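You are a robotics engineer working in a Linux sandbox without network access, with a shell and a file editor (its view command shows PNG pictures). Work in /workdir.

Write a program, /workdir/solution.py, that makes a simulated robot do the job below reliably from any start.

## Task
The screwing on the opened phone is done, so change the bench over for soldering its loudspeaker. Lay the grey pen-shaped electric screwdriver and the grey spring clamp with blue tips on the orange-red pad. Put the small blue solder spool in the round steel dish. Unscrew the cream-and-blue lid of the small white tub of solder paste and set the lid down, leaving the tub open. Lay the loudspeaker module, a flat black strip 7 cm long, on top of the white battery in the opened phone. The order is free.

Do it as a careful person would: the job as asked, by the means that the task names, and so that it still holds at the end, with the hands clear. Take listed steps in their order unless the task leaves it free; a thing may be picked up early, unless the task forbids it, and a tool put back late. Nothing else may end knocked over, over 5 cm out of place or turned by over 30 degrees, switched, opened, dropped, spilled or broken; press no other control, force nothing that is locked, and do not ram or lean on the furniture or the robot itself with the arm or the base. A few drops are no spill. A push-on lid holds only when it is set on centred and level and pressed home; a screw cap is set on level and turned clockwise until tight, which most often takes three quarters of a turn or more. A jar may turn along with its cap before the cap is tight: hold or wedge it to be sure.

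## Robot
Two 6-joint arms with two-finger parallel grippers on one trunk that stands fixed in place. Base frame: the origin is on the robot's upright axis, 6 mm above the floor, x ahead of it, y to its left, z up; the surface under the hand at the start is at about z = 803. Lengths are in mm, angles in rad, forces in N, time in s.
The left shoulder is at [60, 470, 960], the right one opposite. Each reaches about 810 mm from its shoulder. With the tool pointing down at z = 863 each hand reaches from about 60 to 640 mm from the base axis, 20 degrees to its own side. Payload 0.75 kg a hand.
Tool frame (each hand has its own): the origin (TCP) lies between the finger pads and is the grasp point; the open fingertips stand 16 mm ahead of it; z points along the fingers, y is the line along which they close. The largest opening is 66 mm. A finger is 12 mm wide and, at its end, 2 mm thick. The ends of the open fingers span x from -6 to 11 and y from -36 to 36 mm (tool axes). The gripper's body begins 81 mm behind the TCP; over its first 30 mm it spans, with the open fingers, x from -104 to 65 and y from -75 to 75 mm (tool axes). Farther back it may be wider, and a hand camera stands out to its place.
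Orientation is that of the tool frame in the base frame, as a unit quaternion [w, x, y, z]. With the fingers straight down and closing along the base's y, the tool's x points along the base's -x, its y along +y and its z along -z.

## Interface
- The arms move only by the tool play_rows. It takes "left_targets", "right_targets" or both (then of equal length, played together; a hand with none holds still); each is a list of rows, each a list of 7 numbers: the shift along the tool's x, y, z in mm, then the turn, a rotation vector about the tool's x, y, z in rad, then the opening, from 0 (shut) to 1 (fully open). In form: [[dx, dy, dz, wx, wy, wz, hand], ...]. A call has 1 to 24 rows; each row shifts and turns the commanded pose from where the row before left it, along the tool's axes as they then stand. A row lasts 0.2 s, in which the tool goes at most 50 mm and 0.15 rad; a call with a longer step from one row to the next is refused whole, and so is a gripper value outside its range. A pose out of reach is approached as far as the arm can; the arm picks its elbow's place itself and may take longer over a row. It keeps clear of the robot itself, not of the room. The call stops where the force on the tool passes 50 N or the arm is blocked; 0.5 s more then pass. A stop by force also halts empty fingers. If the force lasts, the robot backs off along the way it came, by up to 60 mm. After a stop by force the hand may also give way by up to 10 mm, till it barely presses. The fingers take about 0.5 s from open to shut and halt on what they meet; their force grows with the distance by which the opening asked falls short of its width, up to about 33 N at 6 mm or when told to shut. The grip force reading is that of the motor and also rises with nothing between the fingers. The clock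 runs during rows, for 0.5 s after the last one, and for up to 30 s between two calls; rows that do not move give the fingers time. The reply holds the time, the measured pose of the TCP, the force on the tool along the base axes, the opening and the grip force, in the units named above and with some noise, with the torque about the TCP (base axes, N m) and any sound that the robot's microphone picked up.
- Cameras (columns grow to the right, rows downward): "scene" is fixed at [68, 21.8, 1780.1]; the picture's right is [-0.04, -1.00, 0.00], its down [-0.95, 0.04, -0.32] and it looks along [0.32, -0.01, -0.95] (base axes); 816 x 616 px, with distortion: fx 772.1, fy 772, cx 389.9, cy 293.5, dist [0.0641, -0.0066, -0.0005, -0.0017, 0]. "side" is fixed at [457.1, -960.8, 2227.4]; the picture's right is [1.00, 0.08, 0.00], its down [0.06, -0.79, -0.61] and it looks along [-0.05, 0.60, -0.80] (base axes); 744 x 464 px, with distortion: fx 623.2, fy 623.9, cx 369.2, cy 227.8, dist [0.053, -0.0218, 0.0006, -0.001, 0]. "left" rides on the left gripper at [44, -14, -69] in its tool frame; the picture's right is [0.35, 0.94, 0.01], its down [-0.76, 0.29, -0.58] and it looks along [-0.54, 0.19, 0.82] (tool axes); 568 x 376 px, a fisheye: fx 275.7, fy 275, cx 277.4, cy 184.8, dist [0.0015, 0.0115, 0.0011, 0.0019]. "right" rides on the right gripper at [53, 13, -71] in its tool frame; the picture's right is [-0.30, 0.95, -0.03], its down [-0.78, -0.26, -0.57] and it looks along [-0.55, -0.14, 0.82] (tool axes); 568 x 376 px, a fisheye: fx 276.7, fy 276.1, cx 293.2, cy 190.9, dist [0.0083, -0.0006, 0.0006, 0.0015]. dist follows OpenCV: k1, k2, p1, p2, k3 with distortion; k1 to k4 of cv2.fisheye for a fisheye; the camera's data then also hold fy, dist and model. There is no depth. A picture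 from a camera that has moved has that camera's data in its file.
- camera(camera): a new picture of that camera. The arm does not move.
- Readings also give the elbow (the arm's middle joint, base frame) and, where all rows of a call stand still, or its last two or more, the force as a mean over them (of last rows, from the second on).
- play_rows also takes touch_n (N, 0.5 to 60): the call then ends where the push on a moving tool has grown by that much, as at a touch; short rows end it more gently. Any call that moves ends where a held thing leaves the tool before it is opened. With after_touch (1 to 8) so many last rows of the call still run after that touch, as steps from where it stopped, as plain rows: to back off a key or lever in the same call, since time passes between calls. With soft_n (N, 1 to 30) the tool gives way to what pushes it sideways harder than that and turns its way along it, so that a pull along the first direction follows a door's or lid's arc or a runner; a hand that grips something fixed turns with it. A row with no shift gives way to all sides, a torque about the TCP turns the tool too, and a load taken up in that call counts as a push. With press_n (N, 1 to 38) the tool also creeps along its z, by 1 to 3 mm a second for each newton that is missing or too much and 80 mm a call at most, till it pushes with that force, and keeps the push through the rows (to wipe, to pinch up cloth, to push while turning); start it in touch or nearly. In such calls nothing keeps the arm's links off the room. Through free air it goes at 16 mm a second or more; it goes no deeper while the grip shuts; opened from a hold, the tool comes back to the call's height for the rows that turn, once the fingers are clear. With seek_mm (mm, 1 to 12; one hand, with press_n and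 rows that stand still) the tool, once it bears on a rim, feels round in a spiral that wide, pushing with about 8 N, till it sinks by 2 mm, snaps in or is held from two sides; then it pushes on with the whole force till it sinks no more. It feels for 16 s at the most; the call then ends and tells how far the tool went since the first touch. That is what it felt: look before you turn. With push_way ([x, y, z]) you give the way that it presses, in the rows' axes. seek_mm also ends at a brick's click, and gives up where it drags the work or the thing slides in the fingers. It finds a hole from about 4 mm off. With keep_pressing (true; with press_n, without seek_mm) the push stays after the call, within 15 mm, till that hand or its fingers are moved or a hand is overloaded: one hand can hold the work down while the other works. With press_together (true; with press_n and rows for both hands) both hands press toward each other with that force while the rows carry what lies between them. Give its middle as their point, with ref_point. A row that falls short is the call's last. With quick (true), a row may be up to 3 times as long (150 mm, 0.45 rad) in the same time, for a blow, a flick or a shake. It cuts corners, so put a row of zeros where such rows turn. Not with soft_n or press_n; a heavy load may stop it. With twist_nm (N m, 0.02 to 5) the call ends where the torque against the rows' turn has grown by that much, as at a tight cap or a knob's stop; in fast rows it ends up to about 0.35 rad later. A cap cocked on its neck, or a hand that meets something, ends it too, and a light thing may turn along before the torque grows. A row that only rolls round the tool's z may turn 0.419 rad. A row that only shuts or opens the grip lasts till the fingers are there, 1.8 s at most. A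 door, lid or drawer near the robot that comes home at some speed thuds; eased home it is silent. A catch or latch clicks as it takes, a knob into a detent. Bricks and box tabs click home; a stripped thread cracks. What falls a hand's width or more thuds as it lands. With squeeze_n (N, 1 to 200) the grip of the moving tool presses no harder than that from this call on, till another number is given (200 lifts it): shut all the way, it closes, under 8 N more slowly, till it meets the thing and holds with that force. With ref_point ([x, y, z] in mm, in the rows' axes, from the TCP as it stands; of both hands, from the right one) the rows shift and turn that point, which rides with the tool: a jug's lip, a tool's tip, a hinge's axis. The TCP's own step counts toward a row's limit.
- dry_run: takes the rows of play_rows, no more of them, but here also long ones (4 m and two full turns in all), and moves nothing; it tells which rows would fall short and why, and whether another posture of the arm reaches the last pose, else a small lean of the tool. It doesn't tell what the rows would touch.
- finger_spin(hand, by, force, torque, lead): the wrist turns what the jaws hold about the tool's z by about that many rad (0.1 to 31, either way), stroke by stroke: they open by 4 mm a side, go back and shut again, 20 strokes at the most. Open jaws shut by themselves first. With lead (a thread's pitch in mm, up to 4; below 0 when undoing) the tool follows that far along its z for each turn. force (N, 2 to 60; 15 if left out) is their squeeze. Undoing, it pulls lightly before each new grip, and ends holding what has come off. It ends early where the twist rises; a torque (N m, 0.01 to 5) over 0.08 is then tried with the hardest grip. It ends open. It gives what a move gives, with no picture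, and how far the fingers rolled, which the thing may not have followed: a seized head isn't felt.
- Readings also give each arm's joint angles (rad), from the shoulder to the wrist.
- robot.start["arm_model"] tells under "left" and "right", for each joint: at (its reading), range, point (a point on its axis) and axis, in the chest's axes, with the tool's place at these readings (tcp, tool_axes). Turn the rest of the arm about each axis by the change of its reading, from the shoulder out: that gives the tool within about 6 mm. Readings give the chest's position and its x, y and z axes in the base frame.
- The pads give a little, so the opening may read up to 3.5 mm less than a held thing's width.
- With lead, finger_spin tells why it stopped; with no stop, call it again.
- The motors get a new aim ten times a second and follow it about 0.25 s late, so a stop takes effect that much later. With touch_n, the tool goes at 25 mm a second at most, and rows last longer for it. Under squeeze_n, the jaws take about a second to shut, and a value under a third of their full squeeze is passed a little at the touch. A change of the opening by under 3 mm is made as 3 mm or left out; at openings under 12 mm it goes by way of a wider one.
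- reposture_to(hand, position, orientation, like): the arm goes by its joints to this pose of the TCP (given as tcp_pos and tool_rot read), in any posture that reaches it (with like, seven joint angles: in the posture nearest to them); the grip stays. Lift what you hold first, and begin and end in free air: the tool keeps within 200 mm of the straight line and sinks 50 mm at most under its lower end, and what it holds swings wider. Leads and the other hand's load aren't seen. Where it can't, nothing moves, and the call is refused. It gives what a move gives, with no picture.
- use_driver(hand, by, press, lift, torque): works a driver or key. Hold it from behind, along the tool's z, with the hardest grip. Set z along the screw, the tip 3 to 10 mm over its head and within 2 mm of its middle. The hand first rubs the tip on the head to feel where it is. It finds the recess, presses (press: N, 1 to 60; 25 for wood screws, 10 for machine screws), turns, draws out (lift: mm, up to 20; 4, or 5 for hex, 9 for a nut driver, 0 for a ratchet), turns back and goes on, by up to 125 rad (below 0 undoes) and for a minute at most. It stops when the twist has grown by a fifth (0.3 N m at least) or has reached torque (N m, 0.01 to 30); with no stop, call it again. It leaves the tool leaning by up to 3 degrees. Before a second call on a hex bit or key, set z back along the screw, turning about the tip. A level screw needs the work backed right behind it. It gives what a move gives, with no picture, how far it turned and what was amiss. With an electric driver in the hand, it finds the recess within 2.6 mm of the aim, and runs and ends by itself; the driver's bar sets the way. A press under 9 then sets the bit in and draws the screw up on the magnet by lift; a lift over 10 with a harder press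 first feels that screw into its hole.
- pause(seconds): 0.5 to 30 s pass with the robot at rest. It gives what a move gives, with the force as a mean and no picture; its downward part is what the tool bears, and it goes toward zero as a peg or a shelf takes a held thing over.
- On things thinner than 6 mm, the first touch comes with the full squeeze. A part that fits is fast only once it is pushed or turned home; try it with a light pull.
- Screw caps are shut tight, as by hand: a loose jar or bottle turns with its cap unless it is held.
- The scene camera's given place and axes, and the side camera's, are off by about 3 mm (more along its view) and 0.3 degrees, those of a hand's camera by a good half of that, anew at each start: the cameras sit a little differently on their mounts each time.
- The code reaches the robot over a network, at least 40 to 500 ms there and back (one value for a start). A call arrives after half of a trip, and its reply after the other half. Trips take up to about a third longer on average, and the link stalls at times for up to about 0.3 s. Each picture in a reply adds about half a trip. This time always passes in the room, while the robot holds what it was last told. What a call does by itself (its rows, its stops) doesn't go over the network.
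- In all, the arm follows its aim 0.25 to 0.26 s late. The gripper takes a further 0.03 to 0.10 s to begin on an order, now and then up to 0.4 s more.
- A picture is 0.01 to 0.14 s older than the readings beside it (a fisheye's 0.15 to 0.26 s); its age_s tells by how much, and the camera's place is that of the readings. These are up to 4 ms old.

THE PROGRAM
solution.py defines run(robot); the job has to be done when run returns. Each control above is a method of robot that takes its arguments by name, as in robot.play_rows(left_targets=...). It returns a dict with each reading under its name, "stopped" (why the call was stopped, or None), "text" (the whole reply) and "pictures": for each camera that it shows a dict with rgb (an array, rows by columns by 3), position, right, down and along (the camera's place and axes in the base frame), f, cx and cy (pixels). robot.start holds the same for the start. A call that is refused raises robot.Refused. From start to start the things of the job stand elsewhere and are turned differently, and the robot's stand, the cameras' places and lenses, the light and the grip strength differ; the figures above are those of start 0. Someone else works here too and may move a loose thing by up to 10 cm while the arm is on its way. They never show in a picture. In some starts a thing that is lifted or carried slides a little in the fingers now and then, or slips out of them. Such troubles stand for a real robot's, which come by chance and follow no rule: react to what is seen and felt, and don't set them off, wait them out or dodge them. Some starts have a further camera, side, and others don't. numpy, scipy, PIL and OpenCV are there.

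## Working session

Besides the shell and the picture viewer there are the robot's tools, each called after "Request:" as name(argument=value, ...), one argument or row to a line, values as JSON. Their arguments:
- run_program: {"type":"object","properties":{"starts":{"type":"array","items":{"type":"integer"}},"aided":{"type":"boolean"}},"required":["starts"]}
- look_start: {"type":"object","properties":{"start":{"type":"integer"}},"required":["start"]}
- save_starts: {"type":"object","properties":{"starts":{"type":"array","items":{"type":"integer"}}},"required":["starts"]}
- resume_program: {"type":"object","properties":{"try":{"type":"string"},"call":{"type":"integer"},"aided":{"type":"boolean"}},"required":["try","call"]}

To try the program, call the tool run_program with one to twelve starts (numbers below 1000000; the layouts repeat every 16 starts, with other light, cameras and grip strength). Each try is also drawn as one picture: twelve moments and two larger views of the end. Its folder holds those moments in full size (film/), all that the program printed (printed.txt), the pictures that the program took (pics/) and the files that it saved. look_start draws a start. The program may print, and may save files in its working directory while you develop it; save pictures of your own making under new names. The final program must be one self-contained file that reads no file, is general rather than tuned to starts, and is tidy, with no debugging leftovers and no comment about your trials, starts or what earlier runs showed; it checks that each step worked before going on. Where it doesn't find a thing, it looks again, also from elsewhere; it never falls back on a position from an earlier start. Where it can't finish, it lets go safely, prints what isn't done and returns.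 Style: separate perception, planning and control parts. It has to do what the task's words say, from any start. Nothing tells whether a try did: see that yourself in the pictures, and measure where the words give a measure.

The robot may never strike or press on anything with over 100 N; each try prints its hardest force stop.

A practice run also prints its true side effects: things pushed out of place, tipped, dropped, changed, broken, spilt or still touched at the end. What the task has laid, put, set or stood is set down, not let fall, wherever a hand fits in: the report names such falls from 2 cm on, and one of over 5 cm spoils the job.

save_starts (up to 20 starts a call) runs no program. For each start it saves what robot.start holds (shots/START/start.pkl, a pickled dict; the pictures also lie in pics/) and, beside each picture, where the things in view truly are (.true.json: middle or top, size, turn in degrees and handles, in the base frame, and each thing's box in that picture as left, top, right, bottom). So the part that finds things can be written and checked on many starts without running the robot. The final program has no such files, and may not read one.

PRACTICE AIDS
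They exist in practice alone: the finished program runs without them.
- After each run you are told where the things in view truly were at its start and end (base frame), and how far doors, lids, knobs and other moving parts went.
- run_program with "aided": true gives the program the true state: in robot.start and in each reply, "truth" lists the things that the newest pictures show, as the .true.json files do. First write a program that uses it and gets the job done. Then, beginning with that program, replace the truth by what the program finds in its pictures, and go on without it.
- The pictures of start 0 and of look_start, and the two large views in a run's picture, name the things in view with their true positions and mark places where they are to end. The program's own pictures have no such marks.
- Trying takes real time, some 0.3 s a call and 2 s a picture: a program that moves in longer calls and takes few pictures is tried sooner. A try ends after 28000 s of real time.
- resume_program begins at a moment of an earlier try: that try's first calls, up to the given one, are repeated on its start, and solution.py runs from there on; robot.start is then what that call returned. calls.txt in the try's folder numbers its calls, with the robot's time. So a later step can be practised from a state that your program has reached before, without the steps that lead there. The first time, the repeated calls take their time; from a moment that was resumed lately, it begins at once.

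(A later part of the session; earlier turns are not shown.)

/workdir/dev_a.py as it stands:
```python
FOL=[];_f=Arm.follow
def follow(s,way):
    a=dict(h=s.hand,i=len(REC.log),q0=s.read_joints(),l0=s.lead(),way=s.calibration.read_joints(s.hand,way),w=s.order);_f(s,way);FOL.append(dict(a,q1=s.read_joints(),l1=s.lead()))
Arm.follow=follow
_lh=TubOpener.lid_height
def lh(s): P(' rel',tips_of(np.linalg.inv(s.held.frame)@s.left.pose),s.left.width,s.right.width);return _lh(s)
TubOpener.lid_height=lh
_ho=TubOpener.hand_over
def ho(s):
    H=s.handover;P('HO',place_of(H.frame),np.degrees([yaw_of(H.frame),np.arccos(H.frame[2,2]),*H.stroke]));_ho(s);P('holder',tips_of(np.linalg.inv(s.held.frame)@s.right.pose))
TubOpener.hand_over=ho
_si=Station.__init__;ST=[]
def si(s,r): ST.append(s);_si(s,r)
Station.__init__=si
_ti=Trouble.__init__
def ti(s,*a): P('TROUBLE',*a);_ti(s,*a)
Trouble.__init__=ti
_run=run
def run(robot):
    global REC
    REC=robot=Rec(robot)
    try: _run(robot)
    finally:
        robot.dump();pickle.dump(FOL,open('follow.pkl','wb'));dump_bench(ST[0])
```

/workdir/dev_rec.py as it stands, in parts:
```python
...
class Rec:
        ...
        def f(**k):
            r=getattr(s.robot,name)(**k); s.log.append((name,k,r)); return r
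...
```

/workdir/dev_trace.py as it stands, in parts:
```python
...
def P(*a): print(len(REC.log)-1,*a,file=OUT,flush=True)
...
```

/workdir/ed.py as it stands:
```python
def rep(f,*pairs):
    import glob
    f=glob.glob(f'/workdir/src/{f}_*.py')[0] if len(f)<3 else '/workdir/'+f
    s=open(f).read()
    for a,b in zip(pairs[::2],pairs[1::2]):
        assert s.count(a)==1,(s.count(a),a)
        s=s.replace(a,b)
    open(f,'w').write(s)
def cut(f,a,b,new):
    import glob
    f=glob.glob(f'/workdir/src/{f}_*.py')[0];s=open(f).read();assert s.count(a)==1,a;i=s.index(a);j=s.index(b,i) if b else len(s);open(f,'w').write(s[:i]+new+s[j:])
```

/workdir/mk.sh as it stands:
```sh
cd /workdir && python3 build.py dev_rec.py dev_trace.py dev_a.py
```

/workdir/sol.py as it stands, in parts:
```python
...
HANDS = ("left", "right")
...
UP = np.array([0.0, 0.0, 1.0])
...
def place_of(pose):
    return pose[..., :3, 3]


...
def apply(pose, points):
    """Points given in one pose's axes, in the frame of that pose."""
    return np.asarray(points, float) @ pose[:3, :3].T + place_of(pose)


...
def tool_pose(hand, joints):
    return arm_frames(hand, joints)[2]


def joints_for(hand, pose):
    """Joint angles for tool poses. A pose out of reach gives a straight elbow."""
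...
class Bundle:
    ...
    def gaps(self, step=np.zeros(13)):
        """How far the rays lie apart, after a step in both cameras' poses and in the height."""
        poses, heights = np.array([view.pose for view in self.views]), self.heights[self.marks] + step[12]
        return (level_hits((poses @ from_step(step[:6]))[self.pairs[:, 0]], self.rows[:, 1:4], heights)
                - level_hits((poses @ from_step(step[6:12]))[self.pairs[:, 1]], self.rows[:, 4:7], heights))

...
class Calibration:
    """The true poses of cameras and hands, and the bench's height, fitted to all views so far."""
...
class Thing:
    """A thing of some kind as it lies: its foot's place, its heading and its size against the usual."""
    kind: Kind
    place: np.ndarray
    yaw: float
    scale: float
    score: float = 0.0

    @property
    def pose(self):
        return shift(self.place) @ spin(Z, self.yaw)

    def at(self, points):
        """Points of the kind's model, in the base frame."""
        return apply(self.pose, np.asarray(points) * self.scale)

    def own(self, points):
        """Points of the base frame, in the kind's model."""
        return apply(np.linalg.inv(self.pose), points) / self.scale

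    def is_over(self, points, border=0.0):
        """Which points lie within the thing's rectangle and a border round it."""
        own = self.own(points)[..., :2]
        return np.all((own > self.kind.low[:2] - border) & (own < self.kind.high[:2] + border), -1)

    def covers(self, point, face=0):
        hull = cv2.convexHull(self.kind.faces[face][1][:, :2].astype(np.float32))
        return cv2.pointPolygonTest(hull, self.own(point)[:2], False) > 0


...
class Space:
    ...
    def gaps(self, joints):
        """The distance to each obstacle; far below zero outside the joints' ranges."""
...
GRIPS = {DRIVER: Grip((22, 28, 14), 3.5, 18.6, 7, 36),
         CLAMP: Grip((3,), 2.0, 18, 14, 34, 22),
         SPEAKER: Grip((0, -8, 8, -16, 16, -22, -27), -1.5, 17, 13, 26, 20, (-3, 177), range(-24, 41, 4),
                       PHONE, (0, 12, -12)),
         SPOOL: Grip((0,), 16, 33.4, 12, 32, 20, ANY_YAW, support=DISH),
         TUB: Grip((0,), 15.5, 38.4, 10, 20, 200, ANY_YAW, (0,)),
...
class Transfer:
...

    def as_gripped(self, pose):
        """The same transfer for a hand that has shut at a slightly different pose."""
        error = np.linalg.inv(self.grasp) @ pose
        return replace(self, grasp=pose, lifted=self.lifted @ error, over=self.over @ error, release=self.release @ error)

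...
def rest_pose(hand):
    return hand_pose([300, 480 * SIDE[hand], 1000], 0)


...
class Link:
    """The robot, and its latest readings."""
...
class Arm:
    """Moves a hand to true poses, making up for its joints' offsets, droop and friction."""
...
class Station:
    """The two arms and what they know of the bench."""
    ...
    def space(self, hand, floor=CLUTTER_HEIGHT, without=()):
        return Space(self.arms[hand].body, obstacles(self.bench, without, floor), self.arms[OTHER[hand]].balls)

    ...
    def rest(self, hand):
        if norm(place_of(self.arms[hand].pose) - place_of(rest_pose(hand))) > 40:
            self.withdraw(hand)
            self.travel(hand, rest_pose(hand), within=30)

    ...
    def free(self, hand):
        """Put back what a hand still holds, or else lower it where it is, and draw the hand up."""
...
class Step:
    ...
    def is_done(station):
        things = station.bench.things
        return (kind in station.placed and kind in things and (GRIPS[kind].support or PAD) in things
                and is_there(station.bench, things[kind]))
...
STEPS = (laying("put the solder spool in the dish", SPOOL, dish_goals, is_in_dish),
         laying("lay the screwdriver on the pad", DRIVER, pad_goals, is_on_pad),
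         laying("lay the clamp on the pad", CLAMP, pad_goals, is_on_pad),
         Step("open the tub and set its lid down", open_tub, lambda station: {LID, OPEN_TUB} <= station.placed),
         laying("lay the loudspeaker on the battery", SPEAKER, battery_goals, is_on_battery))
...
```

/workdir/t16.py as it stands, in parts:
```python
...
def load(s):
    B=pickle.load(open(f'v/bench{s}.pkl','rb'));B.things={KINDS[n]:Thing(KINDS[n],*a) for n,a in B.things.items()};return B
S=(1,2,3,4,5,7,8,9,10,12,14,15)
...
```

Request:
run_program(
  starts=[1,7],
  aided=true,
)

```text
start 1: the program crashed; ended at 118 s after 43 calls; force stops 0; side effects: none; picture: runs/010_start1/film.png
truly, at the start (base frame, mm): electric screwdriver middle [338.0, -78.0, 783.0], turned -85.0 degrees; heat pad middle [472.0, -12.0, 789.0], turned -93.0 degrees; solder spool middle [302.0, 230.0, 787.0], turned 52.0 degrees; parts dish top [318.0, 340.0, 776.0], turned -105.0 degrees; solder paste tub middle [305.0, 172.0, 783.0], turned -96.0 degrees; loudspeaker module middle [315.0, 100.0, 776.0], turned -3.0 degrees; phone battery middle [283.0, 10.0, 781.0], turned -90.0 degrees; spring clamp middle [263.0, -216.0, 780.0], turned -3.0 degrees; red test probe middle [343.0, 93.0, 990.0], turned 101.0 degrees; focus knob middle [470.0, 135.0, 1114.0], turned to -0.0 degrees (shut -150.0, open 150.0); tighten button middle [339.0, -74.0, 793.0], slid to -0.0 (shut 0.0, open 1.0); loosen button middle [340.0, -90.0, 793.0], slid to -0.0 (shut 0.0, open 1.0); microscope head middle [386.0, 99.0, 1114.0], slid to -0.0 (shut -20.0, open 20.0); flat screwdriver middle [414.0, 323.0, 799.0], turned -89.0 degrees; heat-shrink sleeve middle [413.0, -97.0, 795.0], turned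 -132.0 degrees; screwdriver bit middle [331.0, 5.0, 784.0], turned to 0.0 degrees (shut 0.0, open 360.0)
truly, at the end (base frame, mm): electric screwdriver middle [338.0, -78.0, 783.0], turned -85.0 degrees; heat pad middle [472.0, -12.0, 789.0], turned -93.0 degrees; solder spool middle [302.0, 230.0, 787.0], turned 52.0 degrees; parts dish top [318.0, 340.0, 776.0], turned -105.0 degrees; solder paste tub middle [305.0, 172.0, 783.0], turned -96.0 degrees; loudspeaker module middle [315.0, 100.0, 776.0], turned -3.0 degrees; phone battery middle [283.0, 10.0, 781.0], turned -90.0 degrees; spring clamp middle [263.0, -216.0, 780.0], turned -3.0 degrees; tub lid middle [305.0, 172.0, 793.0], turned -96.0 degrees; plastic washer middle [349.0, 198.0, 775.0], turned -81.0 degrees; wire offcut middle [357.0, 224.0, 775.0], turned -138.0 degrees; hex bolt middle [367.0, 214.0, 780.0], turned -68.0 degrees; small circuit board middle [344.0, 148.0, 775.0], turned -40.0 degrees; plastic block middle [411.0, 215.0, 777.0], turned -93.0 degrees; flat screwdriver middle [414.0, 323.0, 799.0], turned -89.0 degrees; sprung jaw middle [414.0, 275.0, 786.0], slid to -0.0 (shut 0.0, open 15.0)
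truly, parts that move: focus knob turns from -150 (shut) to 150 (open) degrees: -0 at the start, -0 to -0 on the way, -0 at the end; tighten button slides from 0 (shut) to 1 (open) mm: -0 at the start, -0 to -0 on the way, -0 at the end; loosen button slides from 0 (shut) to 1 (open) mm: -0 at the start, -0 to -0 on the way, -0 at the end; microscope head slides from -20 (shut) to 20 (open) mm: -0 at the start, -0 to -0 on the way, -0 at the end; screwdriver bit turns from 0 (shut) to 360 (open) degrees: 0 at the start, 0 to 0 on the way, 0 at the end; pliers arm turns from 0 (shut) to 28 (open) degrees: 0 at the start, 0 to 0 on the way, 0 at the end; spray trigger turns from 0 (shut) to 22 (open) degrees: -0 at the start, -0 to -0 on the way, -0 at the end; sprung jaw slides from 0 (shut) to 15 (open) mm: -0 at the start, -0 to -0 on the way, -0 at the end
Traceback (most recent call last):
  File "solution.py", line 2014, in run
    try: _run(robot)
         ~~~~^^^^^^^
  File "solution.py", line 1941, in run
    work_through(station, step)
    ~~~~~~~~~~~~^^^^^^^^^^^^^^^
  File "solution.py", line 1927, in work_through
    step.do(station)
    ~~~~~~~^^^^^^^^^
  File "solution.py", line 1912, in <lambda>
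    return Step(words, lambda station: station.transfer(kind, goals_for), is_done)
                                       ~~~~~~~~~~~~~~~~^^^^^^^^^^^^^^^^^
  File "solution.py", line 1974, in g
    t=time.process_time();r=f(self,*a,**k);TRACE(self,n,a,k,r,time.process_time()-t);return r
                            ~^^^^^^^^^^^^^
  File "solution.py", line 1743, in transfer
    plan = self.take(self.approach(kind, goals_for))
  File "solution.py", line 1974, in g
    t=time.process_time();r=f(self,*a,**k);TRACE(self,n,a,k,r,time.process_time()-t);return r
                            ~^^^^^^^^^^^^^
  File "solution.py", line 1689, in take
    arm.open_to(plan.width + grip.spare)
                ^^^^^^^^^^
AttributeError: 'Transfer' object has no attribute 'width'

start 7: the program crashed; ended at 142 s after 44 calls; force stops 0; side effects: none; picture: runs/010_start7/film.png
truly, at the start (base frame, mm): electric screwdriver middle [388.0, -50.0, 717.0], turned -76.0 degrees; heat pad middle [499.0, 28.0, 723.0], turned -84.0 degrees; solder spool middle [322.0, 142.0, 721.0], turned -167.0 degrees; parts dish top [297.0, 327.0, 711.0], turned -81.0 degrees; solder paste tub middle [304.0, 203.0, 717.0], turned -95.0 degrees; loudspeaker module middle [342.0, 107.0, 710.0], turned 6.0 degrees; phone battery middle [326.0, 21.0, 715.0], turned -80.0 degrees; spring clamp middle [339.0, -182.0, 714.0], turned 2.0 degrees; focus knob middle [477.0, 161.0, 1020.0], turned to -0.0 degrees (shut -150.0, open 150.0); red test probe middle [368.0, 104.0, 907.0], turned 107.0 degrees; microscope head middle [406.0, 116.0, 1020.0], slid to -0.0 (shut -19.0, open 19.0); flat screwdriver middle [400.0, 323.0, 732.0], turned -80.0 degrees; red jumper lead middle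 [449.0, 364.0, 715.0]; tin lid middle [479.0, 355.0, 710.0], turned -69.0 degrees; red pliers middle [487.0, 407.0, 712.0], turned -134.0 degrees; pliers arm middle [476.0, 411.0, 712.0], turned to -0.0 degrees (shut 0.0, open 28.0)
truly, at the end (base frame, mm): electric screwdriver middle [388.0, -50.0, 717.0], turned -76.0 degrees; heat pad middle [499.0, 28.0, 723.0], turned -84.0 degrees; solder spool middle [322.0, 142.0, 721.0], turned -167.0 degrees; parts dish top [297.0, 327.0, 711.0], turned -81.0 degrees; solder paste tub middle [304.0, 203.0, 717.0], turned -95.0 degrees; loudspeaker module middle [342.0, 107.0, 710.0], turned 6.0 degrees; phone battery middle [326.0, 21.0, 715.0], turned -80.0 degrees; spring clamp middle [339.0, -182.0, 714.0], turned 2.0 degrees; tub lid middle [304.0, 203.0, 726.0], turned -57.0 degrees; small circuit board middle [372.0, 157.0, 709.0], turned -35.0 degrees; plastic washer middle [359.0, 200.0, 710.0], turned -72.0 degrees; wire offcut middle [362.0, 225.0, 709.0], turned -129.0 degrees; phone screw middle [314.0, 245.0, 710.0], turned -139.0 degrees; hex bolt middle [360.0, 240.0, 714.0], turned -73.0 degrees; sim tray middle [398.0, 83.0, 718.0], turned 25.0 degrees; plastic block middle [412.0, 225.0, 711.0], turned -84.0 degrees
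truly, parts that move: focus knob turns from -150 (shut) to 150 (open) degrees: -0 at the start, -0 to -0 on the way, -0 at the end; microscope head slides from -19 (shut) to 19 (open) mm: -0 at the start, -0 to -0 on the way, -0 at the end; pliers arm turns from 0 (shut) to 28 (open) degrees: -0 at the start, -0 to -0 on the way, -0 at the end; loosen button slides from 0 (shut) to 1 (open) mm: -0 at the start, -0 to -0 on the way, -0 at the end; tighten button slides from 0 (shut) to 1 (open) mm: -0 at the start, -0 to -0 on the way, -0 at the end; spray trigger turns from 0 (shut) to 22 (open) degrees: -0 at the start, -0 to -0 on the way, -0 at the end; button slides from 0 (shut) to 1 (open) mm: -0 at the start, -0 to -0 on the way, -0 at the end; sprung jaw slides from 0 (shut) to 14 (open) mm: -0 at the start, -0 to -0 on the way, -0 at the end
Traceback (most recent call last):
  File "solution.py", line 2014, in run
    try: _run(robot)
         ~~~~^^^^^^^
  File "solution.py", line 1941, in run
    work_through(station, step)
    ~~~~~~~~~~~~^^^^^^^^^^^^^^^
  File "solution.py", line 1927, in work_through
    step.do(station)
    ~~~~~~~^^^^^^^^^
  File "solution.py", line 1912, in <lambda>
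    return Step(words, lambda station: station.transfer(kind, goals_for), is_done)
                                       ~~~~~~~~~~~~~~~~^^^^^^^^^^^^^^^^^
  File "solution.py", line 1974, in g
    t=time.process_time();r=f(self,*a,**k);TRACE(self,n,a,k,r,time.process_time()-t);return r
                            ~^^^^^^^^^^^^^
  File "solution.py", line 1743, in transfer
    plan = self.take(self.approach(kind, goals_for))
  File "solution.py", line 1974, in g
    t=time.process_time();r=f(self,*a,**k);TRACE(self,n,a,k,r,time.process_time()-t);return r
                            ~^^^^^^^^^^^^^
  File "solution.py", line 1689, in take
    arm.open_to(plan.width + grip.spare)
                ^^^^^^^^^^
AttributeError: 'Transfer' object has no attribute 'width'
```

```bash
cd /workdir && export OMP_NUM_THREADS=1 OPENBLAS_NUM_THREADS=1 && python3 - <<'EOF'
from ed import *
rep('f','''    def as_gripped(''','''    @property
    def width(self):
        return self.thing.scale * GRIPS[self.thing.kind].width

    def as_gripped(''')
EOF
cat > mock.py <<'EOF'
# ideal robot + fake perception: exercises planning and the job's logic offline
from t16 import *
import sol,traceback,io,contextlib
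class Mock:
    Refused=KeyError
    def __init__(s): s.T={h:rest_pose(h) for h in HANDS};s.w={h:66. for h in HANDS};s.n=s.rows=0;s.obj=0;s.start=s.read()
    def read(s):
        r=dict(text='',stopped=None,pictures={h:dict(position=[0,0,0]) for h in HANDS})
        for h in HANDS: r.update({h+'_tcp_pos':place_of(s.T[h]),h+'_joint angles':np.insert(joints_for(h,s.T[h]),2,0),h+'_force':np.zeros(3),h+'_gripper_width':s.w[h]})
        return r
    def pause(s,**k): return s.read()
    def camera(s,camera): return dict(pictures={camera:None})
def station(B):
    R=Mock();S=Station.__new__(Station);S.link=Link(R);S.bench=B;S.carried={};S.placed=set();C=Calibration()
    S.arms={h:Arm(S.link,h,C) for h in HANDS};S.worst={}
    for h,a in S.arms.items():
        a.camera=apply(B.calibration.mounts[h],[0,0,0])-9*UP
        def follow(way,a=a):
            R.T[a.hand]=tool_pose(a.hand,way[-1]);R.n+=1;R.rows+=len(way);S.link.readings=R.read()
            g=S.space(a.hand,None).gaps(way).min(0)
            for k,v in (('trunk',g[0]),('scope',g[1:10].min())): S.worst[k]=min(S.worst.get(k,99),round(v))
        def open_to(w,a=a,**k): a.order=w/66;R.w[a.hand]=w or R.obj;S.link.readings=R.read()
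        def grip(w,f,n,a=a): R.obj=w-2;a.open_to(0)
        a.follow,a.open_to,a.grip,a.view_of=follow,open_to,grip,lambda p:None
    S.look=lambda h:None;S.recognise=lambda k,v:B.things[k];B.calibration.enter=lambda v:None
    return S,R
def job(s):
    B=load(s);S,R=station(B);o=f'{s}:'
    for st in STEPS:
        t=time.time()
        try: st.do(S);o+=f' {st.is_done(S)} {time.time()-t:.0f}s'
        except Trouble as e: o+=f' [{e} '+' '.join(f'{f.name}:{f.lineno}' for f in traceback.extract_tb(e.__traceback__)[2:])+']';[S.free(h) for h in HANDS]
    [S.rest(h) for h in HANDS];print(o,R.n,R.rows,S.worst,flush=True)
if __name__=='__main__':
    from multiprocessing import Pool
    with Pool(2) as P: P.map(job,[int(a) if a.isdigit() else a for a in sys.argv[1:]] or S)
EOF
sh mk.sh; python3 mock.py 2>&1 | tail -30
```

```text
1: True 0s True 1s True 2s True 1s True 4s 54 617 {'trunk': 30, 'scope': 12}
3: True 0s True 2s True 2s True 3s True 7s 54 670 {'trunk': 22, 'scope': 12}
4: True 0s True 1s True 2s True 1s True 1s 55 621 {'trunk': 49, 'scope': 14}
2: True 0s True 2s True 2s True 2s True 8s 55 682 {'trunk': 15, 'scope': 11}
8: True 1s True 1s True 2s True 1s True 1s 54 651 {'trunk': 21, 'scope': 12}
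5: True 1s True 3s True 2s True 1s True 7s 54 612 {'trunk': 48, 'scope': 11}
9: True 1s True 2s True 2s True 2s True 4s 54 634 {'trunk': 20, 'scope': 12}
7: True 1s True 3s True 3s True 2s True 1s 54 643 {'trunk': 11, 'scope': 7}
10: True 0s True 1s True 2s True 2s True 7s 54 678 {'trunk': 46, 'scope': 12}
14: True 0s True 1s True 2s True 1s True 2s 54 618 {'trunk': 16, 'scope': 11}
12: True 1s True 1s True 2s True 1s True 1s 55 602 {'trunk': 74, 'scope': 12}
15: True 0s True 1s True 1s True 9s True 1s 54 662 {'trunk': 12, 'scope': 9}
```

Request:
run_program(
  starts=[1,7],
  aided=true,
)

```text
start 1: the program ran to its end; ended at 1074 s after 394 calls; force stops 1, the hardest at 50 N; side effects: paste tub tipped; paste tub was pushed out of place; picture: runs/011_start1/film.png
truly, at the start (base frame, mm): electric screwdriver middle [338.0, -78.0, 783.0], turned -85.0 degrees; heat pad middle [472.0, -12.0, 789.0], turned -93.0 degrees; solder spool middle [302.0, 230.0, 787.0], turned 52.0 degrees; parts dish top [318.0, 340.0, 776.0], turned -105.0 degrees; solder paste tub middle [305.0, 172.0, 783.0], turned -96.0 degrees; loudspeaker module middle [315.0, 100.0, 776.0], turned -3.0 degrees; phone battery middle [283.0, 10.0, 781.0], turned -90.0 degrees; spring clamp middle [263.0, -216.0, 780.0], turned -3.0 degrees; red test probe middle [343.0, 93.0, 990.0], turned 101.0 degrees; focus knob middle [470.0, 135.0, 1114.0], turned to -0.0 degrees (shut -150.0, open 150.0); tighten button middle [339.0, -74.0, 793.0], slid to -0.0 (shut 0.0, open 1.0); loosen button middle [340.0, -90.0, 793.0], slid to -0.0 (shut 0.0, open 1.0); microscope head middle [386.0, 99.0, 1114.0], slid to -0.0 (shut -20.0, open 20.0); flat screwdriver middle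 [414.0, 323.0, 799.0], turned -89.0 degrees; heat-shrink sleeve middle [413.0, -97.0, 795.0], turned -132.0 degrees; screwdriver bit middle [331.0, 5.0, 784.0], turned to 0.0 degrees (shut 0.0, open 360.0)
truly, at the end (base frame, mm): electric screwdriver middle [470.0, -10.0, 799.0], turned -140.0 degrees; heat pad middle [472.0, -12.0, 789.0], turned -93.0 degrees; solder spool middle [308.0, 338.0, 791.0], turned 82.0 degrees; parts dish top [315.0, 339.0, 776.0], turned -106.0 degrees; solder paste tub middle [293.0, 102.0, 790.0], turned 167.0 degrees; loudspeaker module middle [330.0, 88.0, 776.0], turned 10.0 degrees; phone battery middle [283.0, 10.0, 781.0], turned -90.0 degrees; spring clamp middle [508.0, -38.0, 796.0], turned -141.0 degrees; 9 V battery middle [376.0, -554.0, 799.0], turned -93.0 degrees; spray trigger middle [252.0, -412.0, 784.0], turned to -0.0 degrees (shut 0.0, open 22.0); pliers arm middle [363.0, -472.0, 778.0], turned to 0.0 degrees (shut 0.0, open 28.0); orange pliers middle [358.0, -461.0, 778.0], turned -7.0 degrees; alcohol sprayer middle [268.0, -369.0, 788.0], turned 0.0 degrees; parts dish middle [315.0, 339.0, 784.0], turned -106.0 degrees; large USB connector middle [440.0, -430.0, 778.0], turned -22.0 degrees; cotton bud middle [240.0, -339.0, 776.0], turned -70.0 degrees
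truly, parts that move: focus knob turns from -150 (shut) to 150 (open) degrees: -0 at the start, -0 to -0 on the way, -0 at the end; tighten button slides from 0 (shut) to 1 (open) mm: -0 at the start, -0 to -0 on the way, -0 at the end; loosen button slides from 0 (shut) to 1 (open) mm: -0 at the start, -0 to -0 on the way, -0 at the end; microscope head slides from -20 (shut) to 20 (open) mm: -0 at the start, -0 to -0 on the way, -0 at the end; screwdriver bit turns from 0 (shut) to 360 (open) degrees: 0 at the start, 0 to 0 on the way, 0 at the end; pliers arm turns from 0 (shut) to 28 (open) degrees: 0 at the start, 0 to 0 on the way, 0 at the end; spray trigger turns from 0 (shut) to 22 (open) degrees: -0 at the start, -0 to -0 on the way, -0 at the end; sprung jaw slides from 0 (shut) to 15 (open) mm: -0 at the start, -0 to -0 on the way, -0 at the end
Trying to open the tub and set its lid down: the left arm stopped: stopped in row 10 (left hand): the force on the tool passed its limit at 50 N (the readings are from after the stop) (hand on the other arm); the commanded pose is now the measured one.
Trying to open the tub and set its lid down: the tub was not found.
Trying to open the tub and set its lid down: the tub was not found.
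Trying to lay the loudspeaker on the battery: no hand has room to move the loudspeaker.
Trying to lay the loudspeaker on the battery: no hand has room to move the loudspeaker.
Trying to lay the loudspeaker on the battery: no hand has room to move the loudspeaker.
Trying to open the tub and set its lid down: the tub was not found.
Trying to open the tub and set its lid down: the tub was not found.
Trying to open the tub and set its lid down: the tub was not found.
Trying to lay the loudspeaker on the battery: no hand has room to move the loudspeaker.
Trying to lay the loudspeaker on the battery: no hand has room to move the loudspeaker.
Trying to lay the loudspeaker on the battery: no hand has room to move the loudspeaker.
Not done: open the tub and set its lid down; lay the loudspeaker on the battery.

start 7: the program ran to its end; ended at 574 s after 210 calls; force stops 0; side effects: wire offcut was pushed out of place; picture: runs/011_start7/film.png
truly, at the start (base frame, mm): electric screwdriver middle [388.0, -50.0, 717.0], turned -76.0 degrees; heat pad middle [499.0, 28.0, 723.0], turned -84.0 degrees; solder spool middle [322.0, 142.0, 721.0], turned -167.0 degrees; parts dish top [297.0, 327.0, 711.0], turned -81.0 degrees; solder paste tub middle [304.0, 203.0, 717.0], turned -95.0 degrees; loudspeaker module middle [342.0, 107.0, 710.0], turned 6.0 degrees; phone battery middle [326.0, 21.0, 715.0], turned -80.0 degrees; spring clamp middle [339.0, -182.0, 714.0], turned 2.0 degrees; focus knob middle [477.0, 161.0, 1020.0], turned to -0.0 degrees (shut -150.0, open 150.0); red test probe middle [368.0, 104.0, 907.0], turned 107.0 degrees; microscope head middle [406.0, 116.0, 1020.0], slid to -0.0 (shut -19.0, open 19.0); flat screwdriver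 middle [400.0, 323.0, 732.0], turned -80.0 degrees; red jumper lead middle [449.0, 364.0, 715.0]; tin lid middle [479.0, 355.0, 710.0], turned -69.0 degrees; red pliers middle [487.0, 407.0, 712.0], turned -134.0 degrees; pliers arm middle [476.0, 411.0, 712.0], turned to -0.0 degrees (shut 0.0, open 28.0)
truly, at the end (base frame, mm): electric screwdriver middle [504.0, -26.0, 731.0], turned -119.0 degrees; heat pad middle [499.0, 28.0, 723.0], turned -84.0 degrees; solder spool middle [310.0, 315.0, 725.0], turned -135.0 degrees; parts dish top [305.0, 321.0, 711.0], turned -81.0 degrees; solder paste tub middle [307.0, 200.0, 717.0], turned -95.0 degrees; loudspeaker module middle [377.0, 158.0, 710.0], turned 54.0 degrees; phone battery middle [326.0, 21.0, 715.0], turned -80.0 degrees; spring clamp middle [474.0, 5.0, 730.0], turned -110.0 degrees; spray trigger middle [360.0, -365.0, 719.0], turned to -0.0 degrees (shut 0.0, open 22.0); alcohol sprayer middle [369.0, -324.0, 723.0], turned 8.0 degrees; parts dish middle [305.0, 321.0, 718.0], turned -81.0 degrees; 9 V battery middle [491.0, -471.0, 731.0], turned -69.0 degrees; pliers arm middle [467.0, -403.0, 712.0], turned to -0.0 degrees (shut 0.0, open 28.0); orange pliers middle [461.0, -394.0, 712.0], turned 2.0 degrees; button middle [501.0, -619.0, 759.0], slid to -0.0 (shut 0.0, open 1.0); red jumper lead middle [449.0, 364.0, 715.0]
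truly, parts that move: focus knob turns from -150 (shut) to 150 (open) degrees: -0 at the start, -0 to -0 on the way, -0 at the end; microscope head slides from -19 (shut) to 19 (open) mm: -0 at the start, -0 to -0 on the way, -0 at the end; pliers arm turns from 0 (shut) to 28 (open) degrees: -0 at the start, -0 to -0 on the way, -0 at the end; loosen button slides from 0 (shut) to 1 (open) mm: -0 at the start, -0 to -0 on the way, -0 at the end; tighten button slides from 0 (shut) to 1 (open) mm: -0 at the start, -0 to -0 on the way, -0 at the end; spray trigger turns from 0 (shut) to 22 (open) degrees: -0 at the start, -0 to -0 on the way, -0 at the end; button slides from 0 (shut) to 1 (open) mm: -0 at the start, -0 to -0 on the way, -0 at the end; sprung jaw slides from 0 (shut) to 14 (open) mm: -0 at the start, -0 to -0 on the way, -0 at the end
Trying to lay the loudspeaker on the battery: the left arm stopped: stopped in row 2 (left hand): the held thing left the tool; the commanded pose is now the measured one.
Trying to lay the loudspeaker on the battery: no hand has room to move the loudspeaker.
Trying to lay the loudspeaker on the battery: no hand has room to move the loudspeaker.
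Trying to lay the loudspeaker on the battery: no hand has room to move the loudspeaker.
Trying to lay the loudspeaker on the battery: no hand has room to move the loudspeaker.
Trying to lay the loudspeaker on the battery: no hand has room to move the loudspeaker.
Not done: lay the loudspeaker on the battery.
```

```bash
cd /workdir; for s in 1 7; do sed -n '/survey/,$p' runs/011_start$s/trace.txt | grep -v -e ' move' -e ' add' -e 'take' -e set_down | sed 's/np.float64//;s/array//;s/\(\.[0-9]\)[0-9]\{4,\}/\1/' | cut -c1-130; done
```

```text
40 survey
43  locate spool ['l'] (([314.1, 223.1, 776.9]), 19, 0.967, 0.94) 0.1s
43 approach spool left cost 2 [ 0.   0.  15.5] yaw 60 pitch 0 goal [321.1 337.3 778.9]
50  grip ((32.3), 20, 'spool') 30.6 19.3 [312.5 225.1 791.7]
56  locate dish ['l'] (([321.6, 338.7, 777.2]), 2, 0.966, 0.49) 0.1s
63  locate spool ['l'] (([322.3, 334.9, 779.4]), 10, 0.956, 0.93) 0.1s
63 transfer spool 
67  locate screwdriver ['r'] (([342.7, -75.4, 777.8]), 275, 0.961, 0.77) 0.4s
67 approach screwdriver right cost 10 [26.9  0.   4.4] yaw 0 pitch 12 goal [473.3 -12.6 793.1]
73  grip ((17.8), 200.0, 'screwdriver') 15.4 32.7 [ 344.7 -101.2  783.1]
87  locate screwdriver ['r'] (([476.4,  -8.4, 793. ]), 220, 0.962, 0.74) 0.4s
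87 transfer screwdriver 
91  locate clamp ['r'] (([ 272.9, -219. ,  778.6]), 357, 0.947, 0.74) 0.6s
91 approach clamp right cost 15 [2.8 0.  2.9] yaw 0 pitch 12 goal [503.3 -42.6 792.9]
98  grip ((17.0), 22, 'clamp') 16.3 19.4 [ 276.2 -219.1  781.5]
113  locate clamp ['r'] (([505.9, -38. , 793.4]), 220, 0.963, 0.76) 0.6s
113 transfer clamp 
117  locate tub ['l'] (([309. , 171.9, 777.7]), 264, 0.958, 0.84) 0.3s
117 approach tub left cost 2 [ 0.  -0.  14.8] yaw -80 pitch 0 goal [309.  171.9 777.7]
123  grip ((36.7), 200, 'tub') 35.0 32.9 [309.  171.7 792.1]
126 HO [284.7 153.8 811.9] [  96.5   32.3 -150.     0. ]
140  grip ((33.5), 200, 'tub') 32.0 32.9 [285.3 159.7 814.4]
140 holder [ 4.3 -1.9  5.1]
146  grip ((36.7), 200, 'lid') 35.2 32.9 [284.5 161.4 825.8]
148  rel [-0.1 -0.5 16.4] 35.2 32.0
149  rel [-0.4 -0.2 16.9] 35.2 32.0
154 TROUBLE something holds the left hand back
157 TROUBLE the left arm stopped: stopped in row 10 (left hand): the force on the tool passed its limit at 50 N (the readings are 
168  locate tub ['l'] None 0.1s
168  locate tub ['l'] None 0.2s
170  locate microscope ['s'] (([328.8, 102.2, 777.1]), -3, 0.955, 0.76) 0.4s
170  locate pad ['s'] (([475.9,  -9.9, 777.4]), -3, 0.974, 0.55) 0.3s
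170  locate tub ['s'] None 0.9s
173  locate tub ['l'] None 0.3s
176  locate tub ['l'] None 0.3s
180  locate tub ['l'] None 0.3s
184  locate tub ['l'] None 0.3s
187  locate tub ['l'] None 0.3s
191  locate tub ['l'] None 0.5s
194  locate tub ['l'] None 0.3s
198  locate tub ['l'] None 0.3s
202  locate tub ['l'] None 0.2s
205  locate tub ['l'] None 0.3s
211  locate tub ['r'] None 0.3s
214  locate tub ['r'] None 0.3s
217  locate tub ['r'] None 0.5s
220  locate tub ['r'] None 0.3s
224  locate tub ['r'] None 0.5s
227  locate tub ['r'] None 0.1s
230  locate tub ['r'] None 0.3s
231 TROUBLE the tub was not found
232  locate microscope ['s'] (([328.3, 102.4, 777.5]), -3, 0.955, 0.77) 0.4s
232  locate pad ['s'] (([476.1,  -9.8, 777.7]), -3, 0.974, 0.55) 0.3s
232  locate tub ['s'] None 1.0s
235  locate tub ['l'] None 0.4s
238  locate tub ['l'] None 0.3s
242  locate tub ['l'] None 0.3s
246  locate tub ['l'] None 0.2s
249  locate tub ['l'] None 0.3s
254  locate tub ['r'] None 0.5s
257  locate tub ['r'] None 0.3s
261  locate tub ['r'] None 0.6s
264  locate tub ['r'] None 0.1s
267  locate tub ['r'] None 0.3s
268 TROUBLE the tub was not found
272  locate loudspeaker ['l'] (([334.8,  88.4, 777.8]), 10, 0.979, 0.43) 0.6s
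275  locate microscope ['s'] (([328.2, 102.4, 777.6]), -3, 0.954, 0.76) 0.4s
275  locate pad ['s'] (([475.8,  -9.8, 777.6]), -3, 0.973, 0.55) 0.4s
275  locate phone ['s'] (([287.1,  11. , 777.6]), 271, 0.958, 0.75) 0.3s
275  locate dish ['s'] (([316.7, 338.3, 777.5]), -2, 0.982, 0.66) 0.1s
275  locate spool ['s'] (([322.7, 335.9, 779.5]), 5, 0.905, 0.76) 0.1s
275  locate loudspeaker ['s'] (([326. ,  84.9, 777.4]), 21, 0.929, 0.31) 0.6s
276  locate microscope ['s'] (([328.2, 102.4, 777.6]), -3, 0.954, 0.77) 0.4s
276  locate pad ['s'] (([475.9,  -9.9, 777.5]), -3, 0.974, 0.54) 0.4s
276  locate tub ['s'] None 1.0s
279  locate tub ['l'] None 0.5s
282  locate tub ['l'] None 0.3s
286  locate tub ['l'] None 0.3s
290  locate tub ['l'] None 0.1s
293  locate tub ['l'] None 0.3s
298  locate tub ['r'] None 0.5s
301  locate tub ['r'] None 0.3s
305  locate tub ['r'] None 0.6s
308  locate tub ['r'] None 0.1s
311  locate tub ['r'] None 0.3s
312 TROUBLE the tub was not found
313  locate microscope ['s'] (([328.1, 102.5, 777.5]), -3, 0.954, 0.76) 0.4s
313  locate pad ['s'] (([475.5,  -9.7, 777.6]), -3, 0.973, 0.55) 0.3s
313  locate tub ['s'] None 1.0s
316  locate tub ['l'] None 0.4s
319  locate tub ['l'] None 0.3s
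323  locate tub ['l'] None 0.3s
327  locate tub ['l'] None 0.1s
330  locate tub ['l'] None 0.3s
335  locate tub ['r'] None 0.5s
338  locate tub ['r'] None 0.3s
342  locate tub ['r'] None 0.5s
345  locate tub ['r'] None 0.1s
348  locate tub ['r'] None 0.3s
349 TROUBLE the tub was not found
350  locate microscope ['s'] (([328.1, 102.6, 777.6]), -3, 0.953, 0.76) 0.4s
350  locate pad ['s'] (([475.3,  -9.2, 777.8]), -3, 0.972, 0.55) 0.3s
350  locate tub ['s'] None 1.1s
353  locate tub ['l'] None 0.5s
356  locate tub ['l'] None 0.3s
360  locate tub ['l'] None 0.3s
364  locate tub ['l'] None 0.2s
367  locate tub ['l'] None 0.3s
372  locate tub ['r'] None 0.5s
375  locate tub ['r'] None 0.3s
379  locate tub ['r'] None 0.6s
382  locate tub ['r'] None 0.1s
385  locate tub ['r'] None 0.3s
386 TROUBLE the tub was not found
390  locate loudspeaker ['l'] None 0.5s
390  locate loudspeaker ['l'] None 0.4s
393  locate microscope ['s'] (([328. , 102.7, 777.4]), -3, 0.952, 0.76) 0.4s
393  locate pad ['s'] (([475.2,  -9.3, 777.4]), -3, 0.972, 0.55) 0.3s
393  locate loudspeaker ['s'] (([639.6, -98.2, 777.4]), 135, 0.976, 0.53) 0.9s
393 search loudspeaker
394  locate microscope ['s'] (([327.9, 102.7, 777.5]), -3, 0.952, 0.76) 0.4s
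394  locate pad ['s'] (([475.2,  -9.3, 777.4]), -3, 0.971, 0.55) 0.3s
394  locate phone ['s'] (([286.7,  11.4, 777.4]), 271, 0.956, 0.75) 0.3s
394  locate dish ['s'] (([316. , 338.1, 777.3]), -3, 0.981, 0.66) 0.1s
394  locate spool ['s'] (([321.9, 335.8, 779.4]), 11, 0.906, 0.75) 0.1s
394  locate clamp ['s'] (([504. , -35.1, 792.8]), 221, 0.967, 0.4) 0.6s
394  locate loudspeaker ['s'] (([639.5, -98.3, 777.7]), 135, 0.975, 0.53) 0.3s
40 survey
43  locate spool ['l'] (([323.4, 149.3, 709.6]), 8, 0.933, 0.94) 0.1s
43 approach spool left cost 3 [ 0.   0.  14.9] yaw 80 pitch 0 goal [301.6 322.6 711.9]
47  grip ((31.1), 20, 'spool') 30.1 17.8 [324.8 148.5 724.8]
53  locate dish ['l'] (([301.7, 324.2, 709.7]), 3, 0.934, 0.51) 0.1s
60  locate spool ['l'] (([308.5, 318.6, 711.8]), 11, 0.929, 0.95) 0.1s
60 transfer spool 
65  locate screwdriver ['r'] (([390.9, -52.9, 710. ]), 283, 0.892, 0.75) 0.4s
65 approach screwdriver right cost 21 [25.   0.   4.1] yaw 0 pitch 12 goal [505.5 -29.  723.8]
71  grip ((16.5), 200.0, 'screwdriver') 14.0 29.9 [397.5 -76.7 717.5]
83  locate screwdriver ['r'] (([508.1, -28. , 723.8]), 241, 0.872, 0.72) 0.4s
83 transfer screwdriver 
86  locate clamp ['r'] (([ 345.3, -187.8,  710. ]), 1, 0.897, 0.74) 0.6s
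86 approach clamp right cost 14 [2.7 0.  2.8] yaw 180 pitch 12 goal [469.5  -5.  723.5]
91  grip ((16.1), 22, 'clamp') 16.1 17.4 [ 346.2 -187.5  712.3]
105  locate clamp ['r'] (([472.2,  -2. , 723.5]), 249, 0.917, 0.76) 0.6s
105 transfer clamp 
110  locate tub ['l'] (([308.7, 199.4, 710. ]), 304, 0.884, 0.81) 0.4s
110 approach tub left cost 1 [ 0.   0.  13.7] yaw 150 pitch 0 goal [308.7 199.4 710. ]
114  grip ((33.9), 200, 'tub') 32.2 29.6 [310.6 197.2 724.4]
121 HO [304.6 151.8 738.4] [ 106.4   31.4 -150.     0. ]
133  grip ((30.9), 200, 'tub') 29.4 30.2 [302.1 155.4 734.7]
133 holder [ 5.6  1.5 -1.1]
138  grip ((33.9), 200, 'lid') 32.3 30.5 [302.9 157.5 749.7]
140  rel [ 0.9  0.2 14.6] 32.3 29.4
141  rel [ 0.6  0.6 14.4] 32.3 29.4
150  grip ((33.9), 200, 'lid') 32.1 30.2 [306.  158.5 755.5]
152  rel [-1.3  0.6 16.4] 32.1 29.4
153  rel [-10.1  -4.   28. ] 32.1 29.4
164  locate lid ['l'] (([335.3, 250.4, 709.6]), 210, 0.861, 0.9) 0.4s
171  grip ((30.9), 20, 'open tub') 30.0 17.4 [306.9 157.7 752.8]
187  locate open tub ['l'] (([311.8, 197. , 709.5]), 12, 0.889, 0.94) 0.1s
191  locate loudspeaker ['l'] (([345.8, 103.6, 710.3]), 6, 0.888, 0.62) 0.2s
191 approach loudspeaker left cost 117 [-19.5   0.   -1. ] yaw 9 pitch 4 goal [328.8  18.7 718.6]
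198 TROUBLE the left arm stopped: stopped in row 2 (left hand): the held thing left the tool; the commanded pose is now the measur
205  locate loudspeaker ['l'] None 0.4s
205  locate loudspeaker ['l'] None 0.5s
208  locate microscope ['s'] (([354.6, 107.6, 709.6]), 6, 0.871, 0.87) 0.3s
208  locate pad ['s'] (([501.7,  27.4, 709.3]), 6, 0.887, 0.45) 0.3s
208  locate loudspeaker ['s'] (([661.3, -32.7, 709.5]), 144, 0.916, 0.48) 2.8s
208 search loudspeaker
209  locate microscope ['s'] (([354.5, 107.5, 709.5]), 6, 0.872, 0.86) 0.3s
209  locate pad ['s'] (([501.6,  27.4, 709.3]), 6, 0.888, 0.45) 0.3s
209  locate phone ['s'] (([328.8,  19. , 709.5]), 280, 0.88, 0.76) 0.3s
209  locate dish ['s'] (([310. , 317.2, 709.3]), 1, 0.94, 0.64) 0.1s
209  locate spool ['s'] (([308.4, 319.1, 711.2]), 9, 0.916, 0.85) 0.1s
209  locate screwdriver ['s'] (([507.5, -29.5, 723.5]), 241, 0.889, 0.62) 0.4s
209  locate clamp ['s'] (([471.2,  -1.5, 723.4]), 250, 0.865, 0.38) 0.6s
209  locate lid ['s'] (([336.1, 249.1, 709.2]), 209, 0.877, 0.85) 0.4s
209  locate open tub ['s'] (([311.7, 196.9, 709.4]), 9, 0.891, 0.92) 0.1s
209  locate loudspeaker ['s'] (([661.4, -32.7, 709.4]), 143, 0.916, 0.48) 0.3s
210  locate microscope ['s'] (([354.5, 107.6, 709.5]), 6, 0.872, 0.86) 0.3s
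210  locate pad ['s'] (([501.5,  27.4, 709.4]), 6, 0.887, 0.45) 0.3s
210  locate phone ['s'] (([328.8,  19. , 709.3]), 280, 0.88, 0.76) 0.3s
210  locate dish ['s'] (([310. , 317.1, 709.5]), -6, 0.94, 0.64) 0.1s
210  locate spool ['s'] (([308.3, 319.1, 711.1]), 19, 0.917, 0.85) 0.1s
210  locate screwdriver ['s'] (([507.5, -29.5, 723.5]), 241, 0.889, 0.62) 0.4s
210  locate clamp ['s'] (([471.2,  -1.6, 723.3]), 250, 0.856, 0.38) 0.5s
210  locate lid ['s'] (([336. , 249. , 709.5]), 209, 0.875, 0.85) 0.4s
210  locate open tub ['s'] (([311.8, 196.9, 709.3]), 9, 0.891, 0.92) 0.1s
210  locate loudspeaker ['s'] (([661.4, -32.8, 709.5]), 144, 0.915, 0.48) 0.3s
```

```bash
cd /workdir && ls && wc -l src/*.py
```

```text
build.py
cam.py
dev_a.py
dev_rec.py
dev_survey.py
dev_trace.py
ed.py
kin.py
lg.py
mk.sh
mock.py
pics
runs
shots
sol.py
solution.py
src
start0
t1.py
t10.py
t11.py
t12.py
t13.py
t14.py
t15.py
t16.py
t17.py
t18.py
t19.py
t2.py
t20.py
t21.py
t22.py
t3.py
t4.py
t5.py
t6.py
t7.py
t8.py
t9.py
v
  145 src/a_geometry.py
  108 src/b_views.py
  294 src/c_calibration.py
  227 src/d_things.py
  137 src/dd_bench.py
  152 src/e_space.py
  331 src/f_plans.py
  151 src/g_control.py
  218 src/h_station.py
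  174 src/i_job.py
 1937 total
```

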